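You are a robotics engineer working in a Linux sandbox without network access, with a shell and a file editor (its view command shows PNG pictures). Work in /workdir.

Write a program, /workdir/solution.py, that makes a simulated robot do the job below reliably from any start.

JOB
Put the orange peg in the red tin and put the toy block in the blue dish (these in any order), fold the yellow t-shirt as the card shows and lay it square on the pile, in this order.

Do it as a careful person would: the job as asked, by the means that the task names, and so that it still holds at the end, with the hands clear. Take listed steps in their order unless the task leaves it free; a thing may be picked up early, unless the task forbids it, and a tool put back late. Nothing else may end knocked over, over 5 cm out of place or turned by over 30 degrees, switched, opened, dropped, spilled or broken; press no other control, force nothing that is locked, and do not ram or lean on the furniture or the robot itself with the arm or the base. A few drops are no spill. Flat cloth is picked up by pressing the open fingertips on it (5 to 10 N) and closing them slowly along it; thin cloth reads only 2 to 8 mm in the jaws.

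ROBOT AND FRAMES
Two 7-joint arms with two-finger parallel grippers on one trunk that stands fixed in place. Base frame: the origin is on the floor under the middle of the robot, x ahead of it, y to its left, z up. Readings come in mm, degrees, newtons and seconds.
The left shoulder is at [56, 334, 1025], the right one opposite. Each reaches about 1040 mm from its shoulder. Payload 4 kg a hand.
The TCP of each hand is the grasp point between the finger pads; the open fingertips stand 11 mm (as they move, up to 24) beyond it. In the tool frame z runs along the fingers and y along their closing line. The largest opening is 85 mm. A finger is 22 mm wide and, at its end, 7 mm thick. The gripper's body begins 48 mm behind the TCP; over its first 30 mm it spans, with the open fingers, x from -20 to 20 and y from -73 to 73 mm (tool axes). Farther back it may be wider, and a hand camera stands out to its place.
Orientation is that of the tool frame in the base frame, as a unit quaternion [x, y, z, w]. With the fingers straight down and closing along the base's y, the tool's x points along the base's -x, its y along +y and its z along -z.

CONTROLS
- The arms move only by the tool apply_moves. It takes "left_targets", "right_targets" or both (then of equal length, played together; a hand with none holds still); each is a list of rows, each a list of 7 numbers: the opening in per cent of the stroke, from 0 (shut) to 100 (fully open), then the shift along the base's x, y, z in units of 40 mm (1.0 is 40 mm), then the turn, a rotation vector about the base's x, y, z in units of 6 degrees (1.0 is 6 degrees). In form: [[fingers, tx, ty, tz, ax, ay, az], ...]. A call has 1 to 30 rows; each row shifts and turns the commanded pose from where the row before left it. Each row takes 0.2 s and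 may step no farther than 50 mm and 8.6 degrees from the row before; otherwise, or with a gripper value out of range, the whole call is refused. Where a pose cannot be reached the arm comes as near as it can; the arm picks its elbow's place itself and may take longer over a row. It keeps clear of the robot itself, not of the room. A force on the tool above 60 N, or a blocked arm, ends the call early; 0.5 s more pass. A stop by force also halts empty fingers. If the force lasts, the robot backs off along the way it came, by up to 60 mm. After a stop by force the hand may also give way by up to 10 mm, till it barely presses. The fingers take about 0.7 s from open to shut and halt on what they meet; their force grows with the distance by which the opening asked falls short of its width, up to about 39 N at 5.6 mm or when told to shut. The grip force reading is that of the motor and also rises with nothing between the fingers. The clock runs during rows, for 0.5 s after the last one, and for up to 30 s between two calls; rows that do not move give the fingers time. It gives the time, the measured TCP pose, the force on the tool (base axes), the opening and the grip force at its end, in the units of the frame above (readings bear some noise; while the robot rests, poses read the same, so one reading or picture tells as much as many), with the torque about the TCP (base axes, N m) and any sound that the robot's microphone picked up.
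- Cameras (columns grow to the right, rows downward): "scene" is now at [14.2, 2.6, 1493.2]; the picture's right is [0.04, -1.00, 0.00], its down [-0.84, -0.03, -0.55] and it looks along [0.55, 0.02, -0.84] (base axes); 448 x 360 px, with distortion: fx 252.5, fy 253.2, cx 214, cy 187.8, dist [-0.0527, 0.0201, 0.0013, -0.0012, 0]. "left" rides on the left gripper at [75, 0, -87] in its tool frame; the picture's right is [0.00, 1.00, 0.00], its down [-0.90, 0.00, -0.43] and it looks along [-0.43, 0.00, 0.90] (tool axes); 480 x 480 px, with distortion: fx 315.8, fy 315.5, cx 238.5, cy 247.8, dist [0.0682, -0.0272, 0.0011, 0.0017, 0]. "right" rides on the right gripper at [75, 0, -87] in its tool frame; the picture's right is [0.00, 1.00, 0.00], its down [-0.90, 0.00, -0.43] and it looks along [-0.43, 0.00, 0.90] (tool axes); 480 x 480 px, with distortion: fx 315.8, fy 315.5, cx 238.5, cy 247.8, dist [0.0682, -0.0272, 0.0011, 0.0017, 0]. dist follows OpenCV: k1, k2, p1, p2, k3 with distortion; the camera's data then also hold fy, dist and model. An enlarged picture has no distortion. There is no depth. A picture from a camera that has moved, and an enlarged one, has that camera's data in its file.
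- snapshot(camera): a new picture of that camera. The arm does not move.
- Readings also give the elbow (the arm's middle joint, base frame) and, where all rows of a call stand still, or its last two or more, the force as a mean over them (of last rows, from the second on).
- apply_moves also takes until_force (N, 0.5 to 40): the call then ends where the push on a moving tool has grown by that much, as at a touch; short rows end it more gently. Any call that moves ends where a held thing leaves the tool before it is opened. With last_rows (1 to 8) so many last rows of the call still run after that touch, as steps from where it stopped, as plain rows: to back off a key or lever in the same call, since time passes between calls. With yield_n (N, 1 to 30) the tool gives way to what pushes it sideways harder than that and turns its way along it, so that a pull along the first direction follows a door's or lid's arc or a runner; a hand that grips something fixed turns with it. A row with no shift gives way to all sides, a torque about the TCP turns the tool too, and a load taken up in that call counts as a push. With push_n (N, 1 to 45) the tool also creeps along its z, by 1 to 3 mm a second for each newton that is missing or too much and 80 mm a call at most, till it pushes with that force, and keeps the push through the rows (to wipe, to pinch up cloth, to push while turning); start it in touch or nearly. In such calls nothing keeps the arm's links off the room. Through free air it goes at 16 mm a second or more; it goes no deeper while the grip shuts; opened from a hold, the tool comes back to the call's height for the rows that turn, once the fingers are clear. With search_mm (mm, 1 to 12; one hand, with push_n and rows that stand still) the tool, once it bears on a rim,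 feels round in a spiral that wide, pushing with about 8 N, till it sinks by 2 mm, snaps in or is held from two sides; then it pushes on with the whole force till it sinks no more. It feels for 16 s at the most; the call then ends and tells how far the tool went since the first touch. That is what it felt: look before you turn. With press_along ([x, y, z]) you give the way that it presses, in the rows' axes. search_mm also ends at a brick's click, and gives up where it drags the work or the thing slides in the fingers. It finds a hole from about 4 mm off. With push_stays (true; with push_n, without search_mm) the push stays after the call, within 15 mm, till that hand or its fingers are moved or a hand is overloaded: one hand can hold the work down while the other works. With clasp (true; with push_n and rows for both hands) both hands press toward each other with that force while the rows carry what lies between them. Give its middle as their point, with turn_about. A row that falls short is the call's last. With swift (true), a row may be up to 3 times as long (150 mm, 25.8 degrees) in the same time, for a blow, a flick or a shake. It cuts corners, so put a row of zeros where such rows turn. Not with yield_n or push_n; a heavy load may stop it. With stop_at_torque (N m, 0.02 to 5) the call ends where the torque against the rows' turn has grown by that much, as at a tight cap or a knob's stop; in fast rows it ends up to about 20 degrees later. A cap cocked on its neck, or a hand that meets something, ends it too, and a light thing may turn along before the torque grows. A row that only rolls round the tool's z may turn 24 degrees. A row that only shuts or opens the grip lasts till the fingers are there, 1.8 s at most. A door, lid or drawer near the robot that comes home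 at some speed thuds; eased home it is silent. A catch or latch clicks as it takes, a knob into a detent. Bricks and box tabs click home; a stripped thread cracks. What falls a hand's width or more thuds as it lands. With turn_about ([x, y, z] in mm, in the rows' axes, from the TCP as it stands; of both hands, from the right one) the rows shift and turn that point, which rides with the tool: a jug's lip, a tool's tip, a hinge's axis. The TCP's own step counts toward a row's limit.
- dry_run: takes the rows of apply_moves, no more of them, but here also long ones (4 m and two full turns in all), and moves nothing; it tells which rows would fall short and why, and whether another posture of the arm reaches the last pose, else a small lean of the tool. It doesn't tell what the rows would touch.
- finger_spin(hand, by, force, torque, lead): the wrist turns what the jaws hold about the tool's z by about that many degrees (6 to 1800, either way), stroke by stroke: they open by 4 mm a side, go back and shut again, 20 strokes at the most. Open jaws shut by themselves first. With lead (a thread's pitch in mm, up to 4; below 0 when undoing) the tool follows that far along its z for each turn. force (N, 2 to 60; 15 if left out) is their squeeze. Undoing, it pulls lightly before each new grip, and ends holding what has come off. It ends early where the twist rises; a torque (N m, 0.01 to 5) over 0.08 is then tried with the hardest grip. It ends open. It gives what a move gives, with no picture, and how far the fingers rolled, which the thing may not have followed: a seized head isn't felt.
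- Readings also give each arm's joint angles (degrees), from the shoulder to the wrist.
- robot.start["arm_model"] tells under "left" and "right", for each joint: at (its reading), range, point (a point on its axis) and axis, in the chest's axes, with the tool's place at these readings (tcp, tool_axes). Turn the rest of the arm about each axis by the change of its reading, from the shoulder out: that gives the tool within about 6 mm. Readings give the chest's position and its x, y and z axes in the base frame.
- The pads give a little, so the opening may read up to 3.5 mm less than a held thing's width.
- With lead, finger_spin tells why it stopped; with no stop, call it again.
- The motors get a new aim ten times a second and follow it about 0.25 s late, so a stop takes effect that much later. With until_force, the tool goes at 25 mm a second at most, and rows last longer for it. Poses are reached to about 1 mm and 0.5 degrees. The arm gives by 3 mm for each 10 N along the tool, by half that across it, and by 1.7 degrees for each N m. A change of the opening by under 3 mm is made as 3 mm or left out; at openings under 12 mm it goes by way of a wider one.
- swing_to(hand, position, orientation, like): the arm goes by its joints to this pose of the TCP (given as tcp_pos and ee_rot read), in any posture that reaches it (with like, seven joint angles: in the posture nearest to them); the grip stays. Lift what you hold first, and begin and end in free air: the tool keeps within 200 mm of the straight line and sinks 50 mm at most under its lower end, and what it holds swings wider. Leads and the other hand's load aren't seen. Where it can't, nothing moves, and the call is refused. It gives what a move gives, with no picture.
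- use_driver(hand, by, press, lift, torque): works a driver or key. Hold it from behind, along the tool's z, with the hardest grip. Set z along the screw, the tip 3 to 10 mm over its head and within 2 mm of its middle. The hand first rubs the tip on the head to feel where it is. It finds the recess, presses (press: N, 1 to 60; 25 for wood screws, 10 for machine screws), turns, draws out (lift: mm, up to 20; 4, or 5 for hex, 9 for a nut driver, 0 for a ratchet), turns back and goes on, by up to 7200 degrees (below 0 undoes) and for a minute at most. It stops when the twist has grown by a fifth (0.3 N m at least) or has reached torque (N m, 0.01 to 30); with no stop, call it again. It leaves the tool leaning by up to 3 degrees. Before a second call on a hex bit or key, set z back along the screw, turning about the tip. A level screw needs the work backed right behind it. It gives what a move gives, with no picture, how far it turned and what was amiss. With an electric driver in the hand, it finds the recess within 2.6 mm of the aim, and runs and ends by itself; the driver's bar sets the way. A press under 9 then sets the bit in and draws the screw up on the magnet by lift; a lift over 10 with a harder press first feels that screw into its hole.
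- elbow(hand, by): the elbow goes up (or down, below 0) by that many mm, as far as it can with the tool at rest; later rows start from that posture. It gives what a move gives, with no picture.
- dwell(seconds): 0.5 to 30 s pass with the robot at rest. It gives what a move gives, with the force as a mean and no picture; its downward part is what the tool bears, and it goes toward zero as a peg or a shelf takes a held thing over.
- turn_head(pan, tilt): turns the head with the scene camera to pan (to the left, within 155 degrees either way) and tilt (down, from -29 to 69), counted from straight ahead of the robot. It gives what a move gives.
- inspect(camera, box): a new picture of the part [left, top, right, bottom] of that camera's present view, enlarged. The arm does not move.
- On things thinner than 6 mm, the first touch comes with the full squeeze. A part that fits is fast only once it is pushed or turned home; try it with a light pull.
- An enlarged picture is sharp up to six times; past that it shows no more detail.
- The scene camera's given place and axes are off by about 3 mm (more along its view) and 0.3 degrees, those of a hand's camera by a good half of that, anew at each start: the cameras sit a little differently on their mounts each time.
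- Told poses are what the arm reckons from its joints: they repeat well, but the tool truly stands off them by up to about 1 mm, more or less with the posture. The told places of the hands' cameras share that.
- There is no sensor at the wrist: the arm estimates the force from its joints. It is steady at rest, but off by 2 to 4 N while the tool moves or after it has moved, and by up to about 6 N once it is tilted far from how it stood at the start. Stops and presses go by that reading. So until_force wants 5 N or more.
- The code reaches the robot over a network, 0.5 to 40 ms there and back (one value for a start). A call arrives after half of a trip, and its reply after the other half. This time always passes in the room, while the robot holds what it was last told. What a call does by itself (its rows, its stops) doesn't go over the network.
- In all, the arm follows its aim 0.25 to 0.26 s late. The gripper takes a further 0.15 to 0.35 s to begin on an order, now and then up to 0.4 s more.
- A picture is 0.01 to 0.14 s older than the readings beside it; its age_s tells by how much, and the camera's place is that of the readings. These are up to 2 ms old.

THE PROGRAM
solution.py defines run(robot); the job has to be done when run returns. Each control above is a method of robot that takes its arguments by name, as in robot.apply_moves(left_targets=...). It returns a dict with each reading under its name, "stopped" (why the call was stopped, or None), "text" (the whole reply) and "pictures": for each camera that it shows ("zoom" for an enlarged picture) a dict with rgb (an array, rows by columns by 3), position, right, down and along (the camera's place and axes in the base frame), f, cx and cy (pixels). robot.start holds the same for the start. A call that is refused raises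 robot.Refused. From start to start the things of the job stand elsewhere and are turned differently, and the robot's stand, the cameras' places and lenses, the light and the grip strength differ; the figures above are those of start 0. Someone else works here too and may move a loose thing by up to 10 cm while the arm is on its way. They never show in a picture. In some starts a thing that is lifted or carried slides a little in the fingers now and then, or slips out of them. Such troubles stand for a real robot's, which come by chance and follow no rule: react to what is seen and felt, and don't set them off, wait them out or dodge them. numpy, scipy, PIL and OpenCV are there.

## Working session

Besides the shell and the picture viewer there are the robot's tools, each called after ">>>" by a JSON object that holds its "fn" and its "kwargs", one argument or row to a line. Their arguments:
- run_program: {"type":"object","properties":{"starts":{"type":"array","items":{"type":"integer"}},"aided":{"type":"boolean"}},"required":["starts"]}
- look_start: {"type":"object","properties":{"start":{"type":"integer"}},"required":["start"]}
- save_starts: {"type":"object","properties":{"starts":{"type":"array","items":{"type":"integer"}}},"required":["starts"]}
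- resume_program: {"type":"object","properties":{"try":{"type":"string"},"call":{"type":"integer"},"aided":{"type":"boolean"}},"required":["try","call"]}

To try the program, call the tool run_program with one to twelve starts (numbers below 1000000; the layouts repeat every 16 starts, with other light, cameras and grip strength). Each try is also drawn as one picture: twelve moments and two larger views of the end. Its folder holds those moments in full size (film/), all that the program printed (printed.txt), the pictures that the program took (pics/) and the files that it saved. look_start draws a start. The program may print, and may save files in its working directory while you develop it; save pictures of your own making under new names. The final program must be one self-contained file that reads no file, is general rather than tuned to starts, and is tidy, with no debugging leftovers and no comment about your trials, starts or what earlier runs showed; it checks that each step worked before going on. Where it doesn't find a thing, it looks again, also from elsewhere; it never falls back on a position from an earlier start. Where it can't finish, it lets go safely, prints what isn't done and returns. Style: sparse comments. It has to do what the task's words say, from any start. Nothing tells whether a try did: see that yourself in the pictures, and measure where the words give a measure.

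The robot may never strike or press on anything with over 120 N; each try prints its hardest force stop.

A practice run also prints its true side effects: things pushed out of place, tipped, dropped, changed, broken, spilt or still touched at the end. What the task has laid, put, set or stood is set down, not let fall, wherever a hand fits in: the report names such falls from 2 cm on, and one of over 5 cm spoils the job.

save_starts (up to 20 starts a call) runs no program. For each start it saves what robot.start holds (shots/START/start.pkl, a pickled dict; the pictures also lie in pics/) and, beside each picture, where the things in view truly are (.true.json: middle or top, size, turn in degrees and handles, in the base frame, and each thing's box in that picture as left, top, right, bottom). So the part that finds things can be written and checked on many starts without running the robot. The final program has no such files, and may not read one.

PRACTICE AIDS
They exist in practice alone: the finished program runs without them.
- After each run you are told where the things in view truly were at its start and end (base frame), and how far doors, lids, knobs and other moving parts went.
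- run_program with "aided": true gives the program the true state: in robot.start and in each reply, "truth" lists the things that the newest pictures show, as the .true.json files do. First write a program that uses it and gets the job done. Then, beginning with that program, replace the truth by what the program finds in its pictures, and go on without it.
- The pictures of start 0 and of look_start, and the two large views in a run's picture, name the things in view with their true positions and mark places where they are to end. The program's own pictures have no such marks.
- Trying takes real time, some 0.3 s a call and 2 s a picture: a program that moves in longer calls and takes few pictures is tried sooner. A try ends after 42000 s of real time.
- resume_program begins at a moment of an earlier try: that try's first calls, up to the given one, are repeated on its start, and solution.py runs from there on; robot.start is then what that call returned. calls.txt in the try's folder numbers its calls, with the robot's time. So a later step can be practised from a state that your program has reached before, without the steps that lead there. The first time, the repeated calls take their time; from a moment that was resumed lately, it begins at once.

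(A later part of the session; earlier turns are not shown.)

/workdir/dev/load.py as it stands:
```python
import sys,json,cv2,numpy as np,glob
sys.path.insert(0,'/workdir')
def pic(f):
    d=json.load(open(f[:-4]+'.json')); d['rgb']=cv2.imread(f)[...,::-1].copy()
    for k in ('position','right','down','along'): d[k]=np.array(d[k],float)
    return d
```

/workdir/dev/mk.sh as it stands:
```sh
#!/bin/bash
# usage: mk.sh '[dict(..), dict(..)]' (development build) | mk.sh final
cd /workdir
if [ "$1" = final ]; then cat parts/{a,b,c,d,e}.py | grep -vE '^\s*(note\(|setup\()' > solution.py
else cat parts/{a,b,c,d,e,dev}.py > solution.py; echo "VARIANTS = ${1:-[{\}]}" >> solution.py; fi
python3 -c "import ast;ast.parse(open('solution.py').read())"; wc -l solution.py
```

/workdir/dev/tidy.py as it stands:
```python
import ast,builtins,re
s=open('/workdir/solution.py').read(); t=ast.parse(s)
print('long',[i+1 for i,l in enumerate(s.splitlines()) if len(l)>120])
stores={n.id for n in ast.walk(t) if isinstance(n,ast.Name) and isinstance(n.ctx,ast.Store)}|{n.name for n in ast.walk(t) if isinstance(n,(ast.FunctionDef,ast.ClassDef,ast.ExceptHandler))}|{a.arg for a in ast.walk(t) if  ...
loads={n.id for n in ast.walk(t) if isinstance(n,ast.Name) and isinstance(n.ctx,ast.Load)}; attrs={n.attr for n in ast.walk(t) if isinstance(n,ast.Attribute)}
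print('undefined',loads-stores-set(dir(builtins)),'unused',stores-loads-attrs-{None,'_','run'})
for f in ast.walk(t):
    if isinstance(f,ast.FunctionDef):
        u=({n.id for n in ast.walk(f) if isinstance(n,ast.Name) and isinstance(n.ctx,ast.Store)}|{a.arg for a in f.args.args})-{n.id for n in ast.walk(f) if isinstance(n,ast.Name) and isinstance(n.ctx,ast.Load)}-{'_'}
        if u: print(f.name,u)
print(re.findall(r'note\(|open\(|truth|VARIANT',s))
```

View /tmp/a.png

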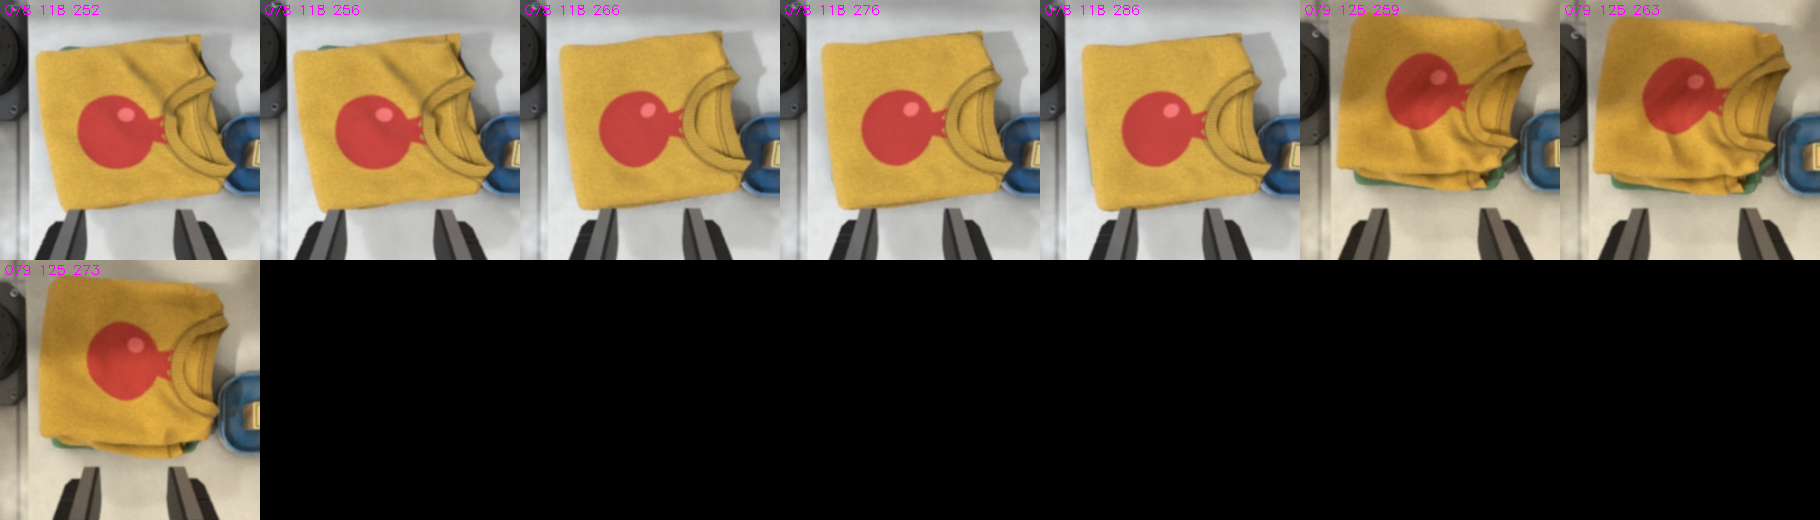

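```bash
cd /workdir && dev/mk.sh final && python3 dev/tidy.py; wc -l solution.py; diff solution.py dev/final_077.py; python3 -c "import ast;ast.parse(open('solution.py').read());print('ok')"
```

```text
1226 solution.py
long []
undefined set() unused {'HEM_CORNER', '__init__', 'NECK', 'ARMPIT'}
[]
1226 solution.py
782c782
<     """Touch the cloth lightly on both sides of middle, and draw it outward and, by hand -> mm, along axis."""
---
>     """Touch the cloth lightly on both sides of middle, and draw it along axis and outward."""
795c795
<     rig.shift({hand: forward[hand] * axis + side * outward * across(axis) for hand, side in SIDE.items()}, 5, **push)
---
>     rig.shift({hand: forward * axis + side * outward * across(axis) for hand, side in SIDE.items()}, 5, **push)
1116c1116
<     """The shirt's overhang at the near and right, and far and left edges, its turn, and how well it fills its box."""
---
>     """The shirt's points, and how far it stands out over the pile's near and right, and far and left edges."""
1122,1125c1122,1123
<     own = (cloth - pile.middle) @ np.stack([pile.axis, across(pile.axis), Z], 1)
<     box = box_round(own).along(X)
<     over = np.array([-own.min(0), own.max(0)])[:, :2] - (pile.length / 2, pile.width / 2)
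<     return over, bearing(box.axis), len(cloth) / (box.length * box.width)
---
>     own = (cloth - pile.middle) @ np.stack([pile.axis, across(pile.axis)], 1)
>     return cloth, np.array([-own.min(0), own.max(0)]) - (pile.length / 2, pile.width / 2)
1129,1130c1127,1128
<     """Stroke the shirt smooth and square with the pile, and check its size, edges and shape."""
<     over, skew, filled = shirt_on_pile(rig, pile)
---
>     """Smooth the shirt, the more forward the farther back it lies, and check its size, edges and shape."""
>     cloth, over = shirt_on_pile(rig, pile)
1132,1133c1130
<         ahead = np.clip(8 + (over[0, 0] - over[1, 0]) / 2, 0, 22)
<         forward = {hand: ahead + side * np.clip(1.5 * skew, -13, 13) for hand, side in SIDE.items()}
---
>         forward = np.clip(8 + (over[0, 0] - over[1, 0]) / 2, 0, 22)
1135,1136c1132,1133
<         over, skew, filled = shirt_on_pile(rig, pile)
<         if over[0, 0] - over[1, 0] < 14 and abs(skew) < 6:
---
>         cloth, over = shirt_on_pile(rig, pile)
>         if over[0, 0] - over[1, 0] < 14:
1138c1135
<     off = np.abs([*over, over.sum(0)]).max()
---
>     box, off = box_round(cloth), np.abs([*over, over.sum(0)]).max()
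1141c1138
<     if filled < 0.83:
---
>     if len(cloth) < 0.83 * box.length * box.width:
ok
```

>>> {"fn": "run_program", "kwargs": {
  "starts": [126,127,128,130,131,132,133,134,135,136,137,138]
}}

```text
start 126: the program ran to its end; ended at 361 s after 225 calls; force stops 0; side effects: none; picture: runs/080_start126/film.png
truly, at the start (base frame, mm): orange peg middle [550.0, 394.0, 748.0], turned -68.0 degrees; red tin top [655.0, 435.0, 744.0], turned -90.0 degrees; toy block middle [727.0, -188.0, 756.0], turned 77.0 degrees; blue dish top [695.0, -320.0, 744.0], turned -90.0 degrees; yellow t-shirt middle [622.0, 119.0, 742.0], its own corners (two of the hem, then the upper outer ends) [[415.0, 267.0, 742.0], [419.0, -34.0, 742.0], [726.0, -110.0, 743.0], [720.0, 350.0, 743.0]], the middle of its top edge [802.0, 121.0, 742.0], 100% lying open; folded green t-shirt middle [530.0, -280.0, 791.0], turned -90.0 degrees; folded cream t-shirt middle [532.0, -275.0, 770.0], turned -89.0 degrees; folded blue t-shirt middle [527.0, -281.0, 750.0], turned -91.0 degrees; red tin middle [655.0, 435.0, 760.0], turned -90.0 degrees; blue dish middle [695.0, -320.0, 750.0], turned -90.0 degrees
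truly, at the end (base frame, mm): orange peg middle [655.0, 432.0, 752.0], turned 6.0 degrees; red tin top [655.0, 435.0, 744.0], turned -90.0 degrees; toy block middle [694.0, -320.0, 760.0], turned 91.0 degrees; blue dish top [695.0, -320.0, 744.0], turned -90.0 degrees; yellow t-shirt middle [520.0, -275.0, 814.0], its own corners (two of the hem, then the upper outer ends) [[600.0, -270.0, 811.0], [595.0, -314.0, 814.0], [530.0, -251.0, 810.0], [541.0, -317.0, 816.0]], the middle of its top edge [615.0, -274.0, 805.0], 25% lying open; red tin middle [655.0, 435.0, 760.0], turned -90.0 degrees; folded green t-shirt middle [531.0, -280.0, 791.0], turned -90.0 degrees; folded cream t-shirt middle [532.0, -275.0, 770.0], turned -89.0 degrees; folded blue t-shirt middle [527.0, -281.0, 750.0], turned -91.0 degrees; blue dish middle [695.0, -320.0, 750.0], turned -90.0 degrees

start 127: the program ran to its end; ended at 359 s after 229 calls; force stops 0; side effects: none; picture: runs/080_start127/film.png
truly, at the start (base frame, mm): orange peg middle [517.0, 438.0, 748.0], turned 131.0 degrees; red tin top [655.0, 385.0, 744.0], turned -90.0 degrees; toy block middle [728.0, -273.0, 756.0], turned -43.0 degrees; blue dish top [695.0, -370.0, 744.0], turned -90.0 degrees; yellow t-shirt middle [633.0, 57.0, 742.0], its own corners (two of the hem, then the upper outer ends) [[441.0, 224.0, 742.0], [416.0, -76.0, 742.0], [714.0, -180.0, 743.0], [752.0, 279.0, 743.0]], the middle of its top edge [812.0, 43.0, 742.0], 100% lying open; red tin middle [655.0, 385.0, 760.0], turned -90.0 degrees; folded green t-shirt middle [530.0, -330.0, 791.0], turned -90.0 degrees; folded cream t-shirt middle [532.0, -325.0, 770.0], turned -89.0 degrees; folded blue t-shirt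 middle [527.0, -331.0, 750.0], turned -91.0 degrees
truly, at the end (base frame, mm): orange peg middle [657.0, 381.0, 752.0], turned -171.0 degrees; red tin top [655.0, 385.0, 744.0], turned -90.0 degrees; toy block middle [696.0, -370.0, 760.0], turned -93.0 degrees; blue dish top [695.0, -370.0, 744.0], turned -90.0 degrees; yellow t-shirt middle [518.0, -328.0, 814.0], its own corners (two of the hem, then the upper outer ends) [[606.0, -308.0, 810.0], [600.0, -374.0, 810.0], [519.0, -266.0, 814.0], [530.0, -367.0, 813.0]], the middle of its top edge [615.0, -321.0, 809.0], 26% lying open; folded green t-shirt middle [531.0, -330.0, 791.0], turned -90.0 degrees; folded cream t-shirt middle [532.0, -325.0, 770.0], turned -89.0 degrees; folded blue t-shirt middle [527.0, -331.0, 750.0], turned -91.0 degrees; red tin middle [655.0, 385.0, 760.0], turned -90.0 degrees; blue dish middle [695.0, -370.0, 750.0], turned -90.0 degrees

start 128: the program ran to its end; ended at 365 s after 229 calls; force stops 0; side effects: none; picture: runs/080_start128/film.png
truly, at the start (base frame, mm): orange peg middle [529.0, 347.0, 748.0], turned -12.0 degrees; red tin top [655.0, 435.0, 744.0], turned -90.0 degrees; toy block middle [752.0, -198.0, 756.0], turned -147.0 degrees; blue dish top [695.0, -320.0, 744.0], turned -90.0 degrees; yellow t-shirt middle [640.0, 113.0, 742.0], its own corners (two of the hem, then the upper outer ends) [[443.0, 274.0, 742.0], [427.0, -27.0, 742.0], [729.0, -123.0, 743.0], [753.0, 337.0, 743.0]], the middle of its top edge [820.0, 103.0, 742.0], 100% lying open; red tin middle [655.0, 435.0, 760.0], turned -90.0 degrees; folded green t-shirt middle [530.0, -280.0, 791.0], turned -90.0 degrees; folded cream t-shirt middle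 [532.0, -275.0, 770.0], turned -89.0 degrees
truly, at the end (base frame, mm): orange peg middle [655.0, 432.0, 752.0], turned 14.0 degrees; red tin top [655.0, 435.0, 744.0], turned -90.0 degrees; toy block middle [696.0, -322.0, 760.0], turned -179.0 degrees; blue dish top [695.0, -320.0, 744.0], turned -90.0 degrees; yellow t-shirt middle [522.0, -282.0, 814.0], its own corners (two of the hem, then the upper outer ends) [[604.0, -264.0, 811.0], [603.0, -314.0, 814.0], [544.0, -235.0, 810.0], [534.0, -326.0, 817.0]], the middle of its top edge [614.0, -272.0, 816.0], 26% lying open; red tin middle [655.0, 435.0, 760.0], turned -90.0 degrees; folded green t-shirt middle [531.0, -280.0, 791.0], turned -90.0 degrees; folded cream t-shirt middle [532.0, -275.0, 770.0], turned -89.0 degrees; folded blue t-shirt middle [527.0, -281.0, 750.0], turned -91.0 degrees; blue dish middle [695.0, -320.0, 750.0], turned -90.0 degrees

start 130: the program ran to its end; ended at 371 s after 235 calls; force stops 0; side effects: none; picture: runs/080_start130/film.png
truly, at the start (base frame, mm): orange peg middle [471.0, 388.0, 748.0], turned 29.0 degrees; red tin top [655.0, 385.0, 744.0], turned -90.0 degrees; toy block middle [770.0, -219.0, 756.0], turned -109.0 degrees; blue dish top [695.0, -370.0, 744.0], turned -90.0 degrees; yellow t-shirt middle [641.0, 57.0, 742.0], its own corners (two of the hem, then the upper outer ends) [[442.0, 215.0, 742.0], [430.0, -85.0, 742.0], [732.0, -177.0, 743.0], [751.0, 283.0, 743.0]], the middle of its top edge [821.0, 49.0, 742.0], 100% lying open; red tin middle [655.0, 385.0, 760.0], turned -90.0 degrees; folded green t-shirt middle [530.0, -330.0, 791.0], turned -90.0 degrees; folded cream t-shirt middle [532.0, -325.0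, 770.0], turned -89.0 degrees; folded blue t-shirt middle [527.0, -331.0, 750.0], turned -91.0 degrees
truly, at the end (base frame, mm): orange peg middle [656.0, 383.0, 752.0], turned 9.0 degrees; red tin top [655.0, 385.0, 744.0], turned -90.0 degrees; toy block middle [695.0, -371.0, 760.0], turned -93.0 degrees; blue dish top [695.0, -370.0, 744.0], turned -90.0 degrees; yellow t-shirt middle [519.0, -329.0, 814.0], its own corners (two of the hem, then the upper outer ends) [[597.0, -312.0, 809.0], [580.0, -397.0, 813.0], [526.0, -289.0, 810.0], [555.0, -345.0, 811.0]], the middle of its top edge [609.0, -336.0, 808.0], 28% lying open; folded green t-shirt middle [531.0, -330.0, 791.0], turned -90.0 degrees; folded cream t-shirt middle [532.0, -325.0, 770.0], turned -89.0 degrees; folded blue t-shirt middle [527.0, -331.0, 750.0], turned -91.0 degrees; red tin middle [655.0, 385.0, 760.0], turned -90.0 degrees; blue dish middle [695.0, -370.0, 750.0], turned -90.0 degrees

start 131: the program ran to its end; ended at 384 s after 228 calls; force stops 0; side effects: none; picture: runs/080_start131/film.png
truly, at the start (base frame, mm): orange peg middle [500.0, 358.0, 748.0], turned 108.0 degrees; red tin top [705.0, 385.0, 744.0], turned -90.0 degrees; toy block middle [663.0, -162.0, 756.0], turned 6.0 degrees; blue dish top [745.0, -370.0, 744.0], turned -90.0 degrees; yellow t-shirt middle [688.0, 54.0, 742.0], its own corners (two of the hem, then the upper outer ends) [[482.0, 203.0, 742.0], [484.0, -98.0, 743.0], [790.0, -176.0, 743.0], [787.0, 285.0, 743.0]], the middle of its top edge [868.0, 55.0, 742.0], 100% lying open; folded green t-shirt middle [580.0, -330.0, 791.0], turned -90.0 degrees; folded cream t-shirt middle [582.0, -325.0, 770.0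], turned -89.0 degrees; folded blue t-shirt middle [577.0, -331.0, 750.0], turned -91.0 degrees; red tin middle [705.0, 385.0, 760.0], turned -90.0 degrees; blue dish middle [745.0, -370.0, 750.0], turned -90.0 degrees
truly, at the end (base frame, mm): orange peg middle [708.0, 384.0, 752.0], turned -176.0 degrees; red tin top [705.0, 385.0, 744.0], turned -90.0 degrees; toy block middle [742.0, -370.0, 760.0], turned 87.0 degrees; blue dish top [745.0, -370.0, 744.0], turned -90.0 degrees; yellow t-shirt middle [575.0, -328.0, 813.0], its own corners (two of the hem, then the upper outer ends) [[663.0, -301.0, 810.0], [635.0, -412.0, 815.0], [585.0, -274.0, 812.0], [584.0, -363.0, 817.0]], the middle of its top edge [669.0, -330.0, 808.0], 28% lying open; folded green t-shirt middle [581.0, -330.0, 791.0], turned -90.0 degrees; folded cream t-shirt middle [582.0, -325.0, 770.0], turned -89.0 degrees; folded blue t-shirt middle [577.0, -331.0, 750.0], turned -91.0 degrees; red tin middle [705.0, 385.0, 760.0], turned -90.0 degrees; blue dish middle [745.0, -370.0, 750.0], turned -90.0 degrees

start 132: the program ran to its end; ended at 358 s after 223 calls; force stops 0; side effects: none; picture: runs/080_start132/film.png
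truly, at the start (base frame, mm): orange peg middle [518.0, 287.0, 748.0], turned 12.0 degrees; red tin top [655.0, 385.0, 744.0], turned -90.0 degrees; toy block middle [693.0, -256.0, 756.0], turned 173.0 degrees; blue dish top [695.0, -370.0, 744.0], turned -90.0 degrees; yellow t-shirt middle [616.0, 59.0, 742.0], its own corners (two of the hem, then the upper outer ends) [[406.0, 202.0, 742.0], [416.0, -99.0, 742.0], [725.0, -167.0, 743.0], [709.0, 293.0, 743.0]], the middle of its top edge [796.0, 65.0, 742.0], 100% lying open; folded green t-shirt middle [530.0, -330.0, 791.0], turned -90.0 degrees; folded cream t-shirt middle [532.0, -325.0, 770.0], turned -89.0 degrees; folded blue t-shirt middle [527.0, -331.0, 750.0], turned -91.0 degrees; red tin middle [655.0, 385.0, 760.0], turned -90.0 degrees; blue dish middle [695.0, -370.0, 750.0], turned -90.0 degrees
truly, at the end (base frame, mm): orange peg middle [657.0, 383.0, 752.0], turned 9.0 degrees; red tin top [655.0, 385.0, 744.0], turned -90.0 degrees; toy block middle [695.0, -369.0, 760.0], turned 87.0 degrees; blue dish top [695.0, -370.0, 744.0], turned -90.0 degrees; yellow t-shirt middle [515.0, -327.0, 814.0], its own corners (two of the hem, then the upper outer ends) [[605.0, -317.0, 810.0], [590.0, -355.0, 810.0], [519.0, -270.0, 811.0], [516.0, -371.0, 813.0]], the middle of its top edge [615.0, -325.0, 811.0], 27% lying open; folded green t-shirt middle [531.0, -330.0, 791.0], turned -90.0 degrees; folded cream t-shirt middle [532.0, -325.0, 770.0], turned -89.0 degrees; folded blue t-shirt middle [527.0, -331.0, 750.0], turned -91.0 degrees; red tin middle [655.0, 385.0, 760.0], turned -90.0 degrees; blue dish middle [695.0, -370.0, 750.0], turned -90.0 degrees

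start 133: the program ran to its end; ended at 369 s after 227 calls; force stops 0; side effects: none; picture: runs/080_start133/film.png
truly, at the start (base frame, mm): orange peg middle [545.0, 478.0, 748.0], turned -103.0 degrees; red tin top [655.0, 385.0, 744.0], turned -90.0 degrees; toy block middle [713.0, -223.0, 756.0], turned 2.0 degrees; blue dish top [695.0, -370.0, 744.0], turned -90.0 degrees; yellow t-shirt middle [629.0, 51.0, 742.0], its own corners (two of the hem, then the upper outer ends) [[437.0, 217.0, 742.0], [412.0, -83.0, 742.0], [711.0, -187.0, 743.0], [748.0, 272.0, 743.0]], the middle of its top edge [808.0, 36.0, 742.0], 100% lying open; red tin middle [655.0, 385.0, 760.0], turned -90.0 degrees; folded green t-shirt middle [530.0, -330.0, 791.0], turned -90.0 degrees; folded cream t-shirt middle [532.0, -325.0, 770.0], turned -89.0 degrees; folded blue t-shirt middle [527.0, -331.0, 750.0], turned -91.0 degrees; blue dish middle [695.0, -370.0, 750.0], turned -90.0 degrees
truly, at the end (base frame, mm): orange peg middle [659.0, 386.0, 752.0], turned -179.0 degrees; red tin top [655.0, 385.0, 744.0], turned -90.0 degrees; toy block middle [697.0, -369.0, 760.0], turned -3.0 degrees; blue dish top [695.0, -370.0, 744.0], turned -90.0 degrees; yellow t-shirt middle [518.0, -330.0, 813.0], its own corners (two of the hem, then the upper outer ends) [[597.0, -312.0, 810.0], [608.0, -377.0, 810.0], [522.0, -269.0, 811.0], [523.0, -373.0, 814.0]], the middle of its top edge [610.0, -332.0, 809.0], 27% lying open; folded green t-shirt middle [531.0, -330.0, 791.0], turned -90.0 degrees; folded cream t-shirt middle [532.0, -325.0, 770.0], turned -89.0 degrees; folded blue t-shirt middle [527.0, -331.0, 750.0], turned -91.0 degrees;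 red tin middle [655.0, 385.0, 760.0], turned -90.0 degrees; blue dish middle [695.0, -370.0, 750.0], turned -90.0 degrees

start 134: the program ran to its end; ended at 355 s after 221 calls; force stops 0; side effects: none; picture: runs/080_start134/film.png
truly, at the start (base frame, mm): orange peg middle [560.0, 444.0, 748.0], turned 9.0 degrees; red tin top [655.0, 335.0, 744.0], turned -90.0 degrees; toy block middle [776.0, -267.0, 756.0], turned 148.0 degrees; blue dish top [695.0, -420.0, 744.0], turned -90.0 degrees; yellow t-shirt middle [625.0, -10.0, 742.0], its own corners (two of the hem, then the upper outer ends) [[420.0, 141.0, 742.0], [420.0, -161.0, 743.0], [726.0, -240.0, 743.0], [726.0, 220.0, 743.0]], the middle of its top edge [805.0, -10.0, 742.0], 100% lying open; folded green t-shirt middle [530.0, -380.0, 791.0], turned -90.0 degrees; folded cream t-shirt middle [532.0, -375.0, 770.0], turned -89.0 degrees; red tin middle [655.0, 335.0, 760.0], turned -90.0 degrees; folded blue t-shirt middle [527.0, -381.0, 750.0], turned -91.0 degrees; blue dish middle [695.0, -420.0, 750.0], turned -90.0 degrees
truly, at the end (base frame, mm): orange peg middle [658.0, 336.0, 752.0], turned 4.0 degrees; red tin top [655.0, 335.0, 744.0], turned -90.0 degrees; toy block middle [693.0, -420.0, 760.0], turned 172.0 degrees; blue dish top [695.0, -420.0, 744.0], turned -90.0 degrees; yellow t-shirt middle [519.0, -390.0, 813.0], its own corners (two of the hem, then the upper outer ends) [[605.0, -342.0, 810.0], [607.0, -424.0, 815.0], [527.0, -344.0, 806.0], [535.0, -429.0, 813.0]], the middle of its top edge [605.0, -395.0, 816.0], 28% lying open; folded green t-shirt middle [531.0, -380.0, 791.0], turned -90.0 degrees; folded cream t-shirt middle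 [532.0, -375.0, 770.0], turned -89.0 degrees; folded blue t-shirt middle [527.0, -381.0, 750.0], turned -91.0 degrees; blue dish middle [695.0, -420.0, 750.0], turned -90.0 degrees; red tin middle [655.0, 335.0, 760.0], turned -90.0 degrees

start 135: the program ran to its end; ended at 395 s after 239 calls; force stops 0; side effects: none; picture: runs/080_start135/film.png
truly, at the start (base frame, mm): orange peg middle [493.0, 303.0, 748.0], turned -118.0 degrees; red tin top [614.0, 363.0, 744.0], turned 75.0 degrees; toy block middle [586.0, -161.0, 756.0], turned 158.0 degrees; blue dish top [695.0, -370.0, 744.0], turned -90.0 degrees; yellow t-shirt middle [625.0, 40.0, 742.0], its own corners (two of the hem, then the upper outer ends) [[420.0, 191.0, 742.0], [420.0, -111.0, 743.0], [726.0, -190.0, 743.0], [726.0, 270.0, 743.0]], the middle of its top edge [805.0, 40.0, 742.0], 100% lying open; folded green t-shirt middle [530.0, -330.0, 791.0], turned -90.0 degrees; folded cream t-shirt middle [532.0, -325.0, 770.0], turned -89.0 degrees; red tin middle [614.0, 363.0, 760.0], turned 75.0 degrees; folded blue t-shirt middle [527.0, -331.0, 750.0], turned -91.0 degrees; blue dish middle [695.0, -370.0, 750.0], turned -90.0 degrees
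truly, at the end (base frame, mm): orange peg middle [618.0, 363.0, 752.0], turned -180.0 degrees; red tin top [614.0, 363.0, 744.0], turned 75.0 degrees; toy block middle [696.0, -371.0, 760.0], turned 87.0 degrees; blue dish top [695.0, -370.0, 744.0], turned -90.0 degrees; yellow t-shirt middle [524.0, -323.0, 812.0], its own corners (two of the hem, then the upper outer ends) [[624.0, -305.0, 810.0], [605.0, -384.0, 809.0], [536.0, -266.0, 810.0], [560.0, -329.0, 810.0]], the middle of its top edge [619.0, -318.0, 808.0], 27% lying open; folded green t-shirt middle [531.0, -330.0, 791.0], turned -90.0 degrees; folded cream t-shirt middle [532.0, -325.0, 770.0], turned -89.0 degrees; folded blue t-shirt middle [527.0, -331.0, 750.0], turned -91.0 degrees; red tin middle [614.0, 363.0, 760.0], turned 75.0 degrees; blue dish middle [695.0, -370.0, 750.0], turned -90.0 degrees

start 136: the program ran to its end; ended at 358 s after 221 calls; force stops 0; side effects: none; picture: runs/080_start136/film.png
truly, at the start (base frame, mm): orange peg middle [476.0, 276.0, 748.0], turned -175.0 degrees; red tin top [655.0, 335.0, 744.0], turned -90.0 degrees; toy block middle [749.0, -312.0, 756.0], turned 1.0 degrees; blue dish top [695.0, -420.0, 744.0], turned -90.0 degrees; yellow t-shirt middle [625.0, -10.0, 742.0], its own corners (two of the hem, then the upper outer ends) [[420.0, 141.0, 742.0], [420.0, -161.0, 743.0], [726.0, -240.0, 743.0], [726.0, 220.0, 743.0]], the middle of its top edge [805.0, -10.0, 742.0], 100% lying open; folded green t-shirt middle [530.0, -380.0, 791.0], turned -90.0 degrees; folded cream t-shirt middle [532.0, -375.0, 770.0], turned -89.0 degrees; folded blue t-shirt middle [527.0, -381.0, 750.0], turned -91.0 degrees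; red tin middle [655.0, 335.0, 760.0], turned -90.0 degrees; blue dish middle [695.0, -420.0, 750.0], turned -90.0 degrees
truly, at the end (base frame, mm): orange peg middle [659.0, 331.0, 752.0], turned -176.0 degrees; red tin top [655.0, 335.0, 744.0], turned -90.0 degrees; toy block middle [695.0, -420.0, 760.0], turned 82.0 degrees; blue dish top [695.0, -420.0, 744.0], turned -90.0 degrees; yellow t-shirt middle [520.0, -374.0, 814.0], its own corners (two of the hem, then the upper outer ends) [[619.0, -349.0, 809.0], [596.0, -397.0, 813.0], [529.0, -333.0, 809.0], [540.0, -423.0, 818.0]], the middle of its top edge [612.0, -387.0, 809.0], 25% lying open; folded green t-shirt middle [531.0, -380.0, 791.0], turned -90.0 degrees; folded cream t-shirt middle [532.0, -375.0, 770.0], turned -89.0 degrees; folded blue t-shirt middle [527.0, -381.0, 750.0], turned -91.0 degrees; blue dish middle [695.0, -420.0, 750.0], turned -90.0 degrees; red tin middle [655.0, 335.0, 760.0], turned -90.0 degrees

start 137: the program ran to its end; ended at 358 s after 219 calls; force stops 0; side effects: none; picture: runs/080_start137/film.png
truly, at the start (base frame, mm): orange peg middle [451.0, 206.0, 748.0], turned -103.0 degrees; red tin top [655.0, 285.0, 744.0], turned -90.0 degrees; toy block middle [728.0, -353.0, 756.0], turned 131.0 degrees; blue dish top [695.0, -470.0, 744.0], turned -90.0 degrees; yellow t-shirt middle [626.0, -39.0, 742.0], its own corners (two of the hem, then the upper outer ends) [[418.0, 107.0, 742.0], [424.0, -194.0, 742.0], [732.0, -267.0, 743.0], [722.0, 193.0, 743.0]], the middle of its top edge [806.0, -35.0, 742.0], 100% lying open; folded green t-shirt middle [531.0, -430.0, 791.0], turned -90.0 degrees; folded cream t-shirt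 middle [532.0, -425.0, 770.0], turned -89.0 degrees; red tin middle [655.0, 285.0, 760.0], turned -90.0 degrees; folded blue t-shirt middle [527.0, -431.0, 750.0], turned -91.0 degrees; blue dish middle [695.0, -470.0, 750.0], turned -90.0 degrees
truly, at the end (base frame, mm): orange peg middle [658.0, 286.0, 752.0], turned 171.0 degrees; red tin top [655.0, 285.0, 744.0], turned -90.0 degrees; toy block middle [697.0, -471.0, 760.0], turned 78.0 degrees; blue dish top [695.0, -470.0, 744.0], turned -90.0 degrees; yellow t-shirt middle [520.0, -440.0, 813.0], its own corners (two of the hem, then the upper outer ends) [[591.0, -409.0, 812.0], [601.0, -483.0, 811.0], [541.0, -397.0, 810.0], [548.0, -462.0, 816.0]], the middle of its top edge [614.0, -432.0, 803.0], 28% lying open; folded green t-shirt middle [538.0, -429.0, 791.0], turned -89.0 degrees; folded cream t-shirt middle [532.0, -425.0, 770.0], turned -89.0 degrees; folded blue t-shirt middle [527.0, -431.0, 750.0], turned -91.0 degrees; blue dish middle [695.0, -470.0, 750.0], turned -90.0 degrees; red tin middle [655.0, 285.0, 760.0], turned -90.0 degrees

start 138: the program ran to its end; ended at 405 s after 241 calls; force stops 0; side effects: none; picture: runs/080_start138/film.png
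truly, at the start (base frame, mm): orange peg middle [478.0, 402.0, 748.0], turned 177.0 degrees; red tin top [655.0, 285.0, 744.0], turned -90.0 degrees; toy block middle [766.0, -326.0, 756.0], turned 104.0 degrees; blue dish top [695.0, -470.0, 744.0], turned -90.0 degrees; yellow t-shirt middle [639.0, -38.0, 742.0], its own corners (two of the hem, then the upper outer ends) [[437.0, 116.0, 742.0], [431.0, -185.0, 742.0], [735.0, -270.0, 743.0], [744.0, 190.0, 743.0]], the middle of its top edge [819.0, -42.0, 742.0], 100% lying open; red tin middle [655.0, 285.0, 760.0], turned -90.0 degrees; folded green t-shirt middle [530.0, -430.0, 791.0], turned -90.0 degrees; folded cream t-shirt middle [532.0, -425.0, 770.0], turned -89.0 degrees; folded blue t-shirt middle [527.0, -431.0, 750.0], turned -91.0 degrees
truly, at the end (base frame, mm): orange peg middle [659.0, 284.0, 752.0], turned 171.0 degrees; red tin top [655.0, 285.0, 744.0], turned -90.0 degrees; toy block middle [694.0, -472.0, 760.0], turned 78.0 degrees; blue dish top [695.0, -470.0, 744.0], turned -90.0 degrees; yellow t-shirt middle [518.0, -424.0, 814.0], its own corners (two of the hem, then the upper outer ends) [[615.0, -406.0, 811.0], [591.0, -472.0, 810.0], [544.0, -385.0, 810.0], [528.0, -471.0, 813.0]], the middle of its top edge [607.0, -426.0, 807.0], 27% lying open; folded green t-shirt middle [531.0, -430.0, 791.0], turned -90.0 degrees; folded cream t-shirt middle [532.0, -425.0, 770.0], turned -89.0 degrees; folded blue t-shirt middle [527.0, -431.0, 750.0], turned -91.0 degrees; blue dish middle [695.0, -470.0, 750.0], turned -90.0 degrees; red tin middle [655.0, 285.0, 760.0], turned -90.0 degrees
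```

```bash
cd /workdir && cp solution.py dev/final_080.py && cp -r parts dev/parts_080; python3 dev/fin2.py 080; for d in runs/080_*; do echo "$d: $(cat $d/printed.txt | head -5)"; done
```

```text
126 near/far/right/left [-2  0 -8  6] 199 x 175 turn 1 fill 0.91
127 near/far/right/left [-4 -6  2  1] 186 x 182 turn 2 fill 0.93
128 near/far/right/left [-6 -4 -5  0] 190 x 175 turn 0 fill 0.94
130 near/far/right/left [-4 -8 13 12] 187 x 204 turn -1 fill 0.89
131 near/far/right/left [-6 -2 17  7] 191 x 197 turn -6 fill 0.90
132 near/far/right/left [ 4  0 -5  4] 197 x 177 turn -4 fill 0.92
133 near/far/right/left [ 0 -6  3  0] 191 x 182 turn -1 fill 0.91
134 near/far/right/left [-2 -6 12 -2] 187 x 190 turn 3 fill 0.92
135 near/far/right/left [-2  2  4  4] 195 x 176 turn -5 fill 0.92
136 near/far/right/left [ -2  -6 -10   3] 188 x 170 turn -3 fill 0.91
137 near/far/right/left [-6  2 11 -4] 194 x 187 turn 1 fill 0.90
138 near/far/right/left [0 0 4 7] 190 x 183 turn -5 fill 0.90
runs/080_start126: 
runs/080_start127: 
runs/080_start128: 
runs/080_start130: 
runs/080_start131: 
runs/080_start132: 
runs/080_start133: 
runs/080_start134: 
runs/080_start135: 
runs/080_start136: 
runs/080_start137: 
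runs/080_start138: 
```

View /tmp/a.png

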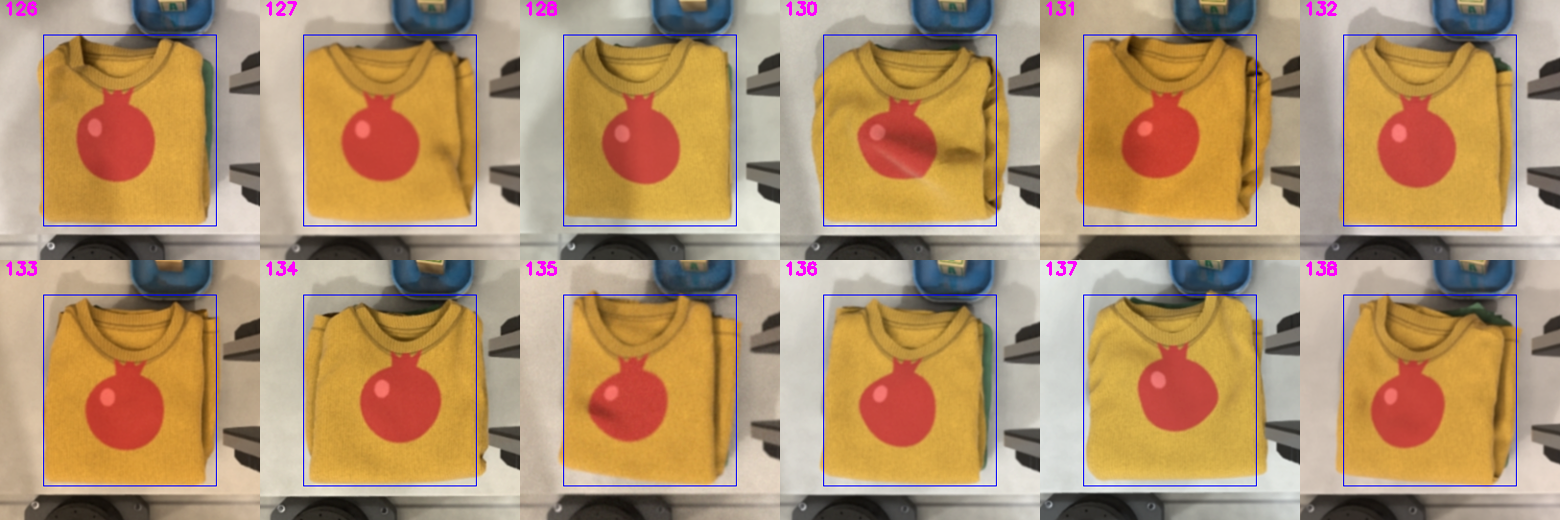

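```bash
cd /workdir && ls runs/080_start130 runs/080_start130/film; head -c 1800 runs/080_start135/calls.txt; echo; cat dev/story.py | head -40; grep -n "^def \|^class " solution.py
```

```text
runs/080_start130:
calls.txt
film
film.png
pics
printed.txt
solution.py

runs/080_start130/film:
00_0s.png
01_24s.png
02_42s.png
03_65s.png
04_87s.png
05_111s.png
06_133s.png
07_166s.png
08_211s.png
09_266s.png
10_313s.png
11_371s.png
1 1.0 s turn_head
2 1.0 s snapshot
3 1.8 s apply_moves
4 8.7 s swing_to
5 9.4 s apply_moves
6 15.8 s swing_to
7 15.8 s inspect
8 16.0 s inspect
9 16.1 s inspect
10 18.4 s apply_moves
11 18.4 s snapshot
12 20.2 s apply_moves
13 20.2 s snapshot
14 21.6 s apply_moves
15 24.5 s apply_moves
16 24.5 s snapshot
17 25.2 s apply_moves
18 27.6 s apply_moves
19 29.4 s apply_moves
20 30.2 s apply_moves
21 33.0 s apply_moves
22 33.0 s snapshot
23 35.9 s apply_moves
24 38.8 s apply_moves
25 40.3 s apply_moves
26 41.4 s apply_moves
27 43.1 s apply_moves
28 44.8 s apply_moves
29 44.8 s snapshot
30 44.9 s snapshot
31 47.1 s apply_moves
32 47.1 s inspect
33 47.2 s inspect
34 47.4 s inspect
35 50.2 s apply_moves
36 50.2 s snapshot
37 52.4 s apply_moves
38 52.4 s snapshot
39 53.8 s apply_moves
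40 56.3 s apply_moves
41 56.3 s snapshot
42 57.2 s apply_moves
43 59.1 s apply_moves
44 60.4 s apply_moves
45 61.5 s apply_moves
46 64.8 s apply_moves
47 64.8 s snapshot
48 66.7 s apply_moves
49 69.7 s apply_moves
50 71.2 s apply_moves
51 72.3 s apply_moves
52 73.6 s apply_moves
53 75.4 s apply_moves
54 75.4 s snapshot
55 75.5 s snapshot
56 78.2 s apply_moves
57 78.2 s inspect
58 81.2 s apply_moves
59 81.2 s snapshot
60 83.3 s apply_moves
61 83.3 s snapshot
62 85.3 s apply_moves
63 85.3 s inspect
64 85.4 s inspect
65 85.5 s inspect
66 85.8 s inspect
67 90.3 s apply_moves
68 91.4 s apply_moves
69 92.9 s apply_moves
70 92.9 s snapshot
71 92.9 s snapshot
72 94.2 s apply_moves
73 95.5 s apply_moves
74 97.9 s apply_moves
75 98.6 s apply_moves
76 102.2 s apply_moves
77 104.2 s dwell
78 108.4 s apply_moves
79 109.5 s apply_moves
80 112.0 s apply_moves
81 114.0 s apply_moves
82 115.1 s apply_moves
83 119.2 s apply_moves
84 119.2 s inspect
85 119.5 s inspect
86 123.7 s apply_moves
87 124.9 s apply_moves
88 12
import sys,re; sys.path[:0]=['/workdir/dev','/workdir']
from load import *
from solution import *
# usage: story.py RUN starts...: every picture of the shirt on the table, as plans
rows=[]
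for s in sys.argv[2:]:
    r=f'/workdir/runs/{sys.argv[1]}_start{s}'; row=[]
    for f in sorted(glob.glob(r+'/pics/*.png')):
        p=pic(f)
        if int(f.split('/')[-1][:3])<90 or not ('zoom' in f or ('right' in f and p['position'][2]>1020)): continue
        plan=Plan(p,np.array([600,20,0.]),260); m=plan.shirt()
        if m.sum()<22000: continue
        c=plan.points(m).mean(0); im=Plan(p,np.array([590,c[1],0]),215).rgb[::-1,::-1,::-1][:,45:-45].copy()
        im=cv2.resize(cv2.convertScaleAbs(im,alpha=min(2,225/max(1,np.percentile(im[...,2],97)))),(173,219),interpolation=cv2.INTER_AREA)
        cv2.putText(im,s+' '+f.split('/')[-1][:5],(4,14),0,.45,(255,0,255),1); row.append(im)
    while len(row)%9: row.append(row[0]*0)
    rows+=[np.hstack(row[i:i+9]) for i in range(0,len(row),9)]
cv2.imwrite('/tmp/a.png',np.vstack(rows))
24:class Trouble(Exception):
30:def unit(v):
34:def level(p, z=0.0):
38:def across(v):
42:def heading(degrees):
46:def bearing(v):
50:def turn(axis, degrees):
54:def attitude(facing, lean=0.0, tilt=0.0, toward=X):
61:def stretch(hand, tip, rot):
66:def least_lean(hand, tip, facing, least=0, tilt=0.0, toward=X):
75:class Rig:
206:def rest_pose(hand):
210:def within_reach(hand, tip, rot):
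229:def project(picture, points):
241:def chroma(rgb):
246:def white_of(picture):
256:class Plan:
292:def morph(mask, operation, radius):
297:def blobs(mask, radius):
305:class Box:
326:def box_round(points):
332:class Kind:
347:def find(kind, picture, middle, half, floor=TABLE):
367:def rim_error(vessel, picture, box, facing):
378:def find_pile(picture, middle, half, z):
388:def table_edge(picture, inside):
404:class Shirt:
427:def fit_shirt(plan):
453:def edge_offset(plan, mask, point, out, reach=36, half=10):
466:def shoulder_line(hand, point):
470:def look_down(rig, hand, middle, radius, height, facing=None):
479:def search(rig, finder, name, sides=(1, -1, 0)):
498:def search_for(rig, kind, side):
502:def search_pile(rig):
506:def measure_pile(rig):
524:def align_scene(rig, pile):
532:def close_look(rig, hand, kind, box):
547:def grip_height(kind, lean, floor):
552:def choose_grasp(hand, kind, box, goal, obstacles):
568:def pick(rig, hand, kind, box, vessel, target, pile):
589:def set_down(rig, hand, kind, vessel, box, pile):
613:def lies_in(rig, hand, kind, vessel, box):
619:def stow(rig, kind, vessel, side):
643:class Pinch:
686:def sideways(out, toward):
690:def press(rig, hands, newtons):
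696:def pinch(rig, pinches, aim, newtons):
723:def take(rig, pinches, aim=True, newtons=7, wanted=0):
740:def carry(rig, poses, step=25.0):
757:def let_go(rig, ways, sweep, slack=11):
766:def arch(rig, pinches, ends, height, bow=0.9):
781:def stroke(rig, middle, axis, forward, outward):
799:def brush(rig, paths):
813:def scene_plan(rig, middle):
818:def plan_from_above(rig, middle, z, height):
823:def outline_from_above(rig, middle, z):
840:def spread_shirt(rig, middle):
850:def turn_face_down(rig, shirt, lane, edge):
888:def brush_collar(rig, shirt):
898:def brush_sleeve(rig, shirt, hand):
905:def beside(plan, shirt, side):
910:def cuff_pinch(shirt, side, sleeve):
919:def tuck(rig, hand, place, out, bulge):
927:def fold_side(rig, shirt, hand, half):
960:def straighten_side(rig, shirt, hand, half):
975:def end_pinches(box, cloth, end, band, apart, slant, **style):
992:def collar_end(rig, near, axis):
1003:def fold_hem(rig, box, cloth, edge):
1029:def layer_dropped(rig, axis):
1037:def fold_overhang(rig, pile):
1044:def drape(rig, pile, poses, radius):
1067:def turn_on_to_pile(rig, box, cloth, pile, edge, tilt):
1115:def shirt_on_pile(rig, pile):
1128:def finish_on_pile(rig, pile):
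1145:def fold_shirt(rig):
1192:def set_everything_down(rig):
1203:def get_ready(rig):
1210:def attempt(rig, name, step, *arguments):
1220:def run(robot):
```

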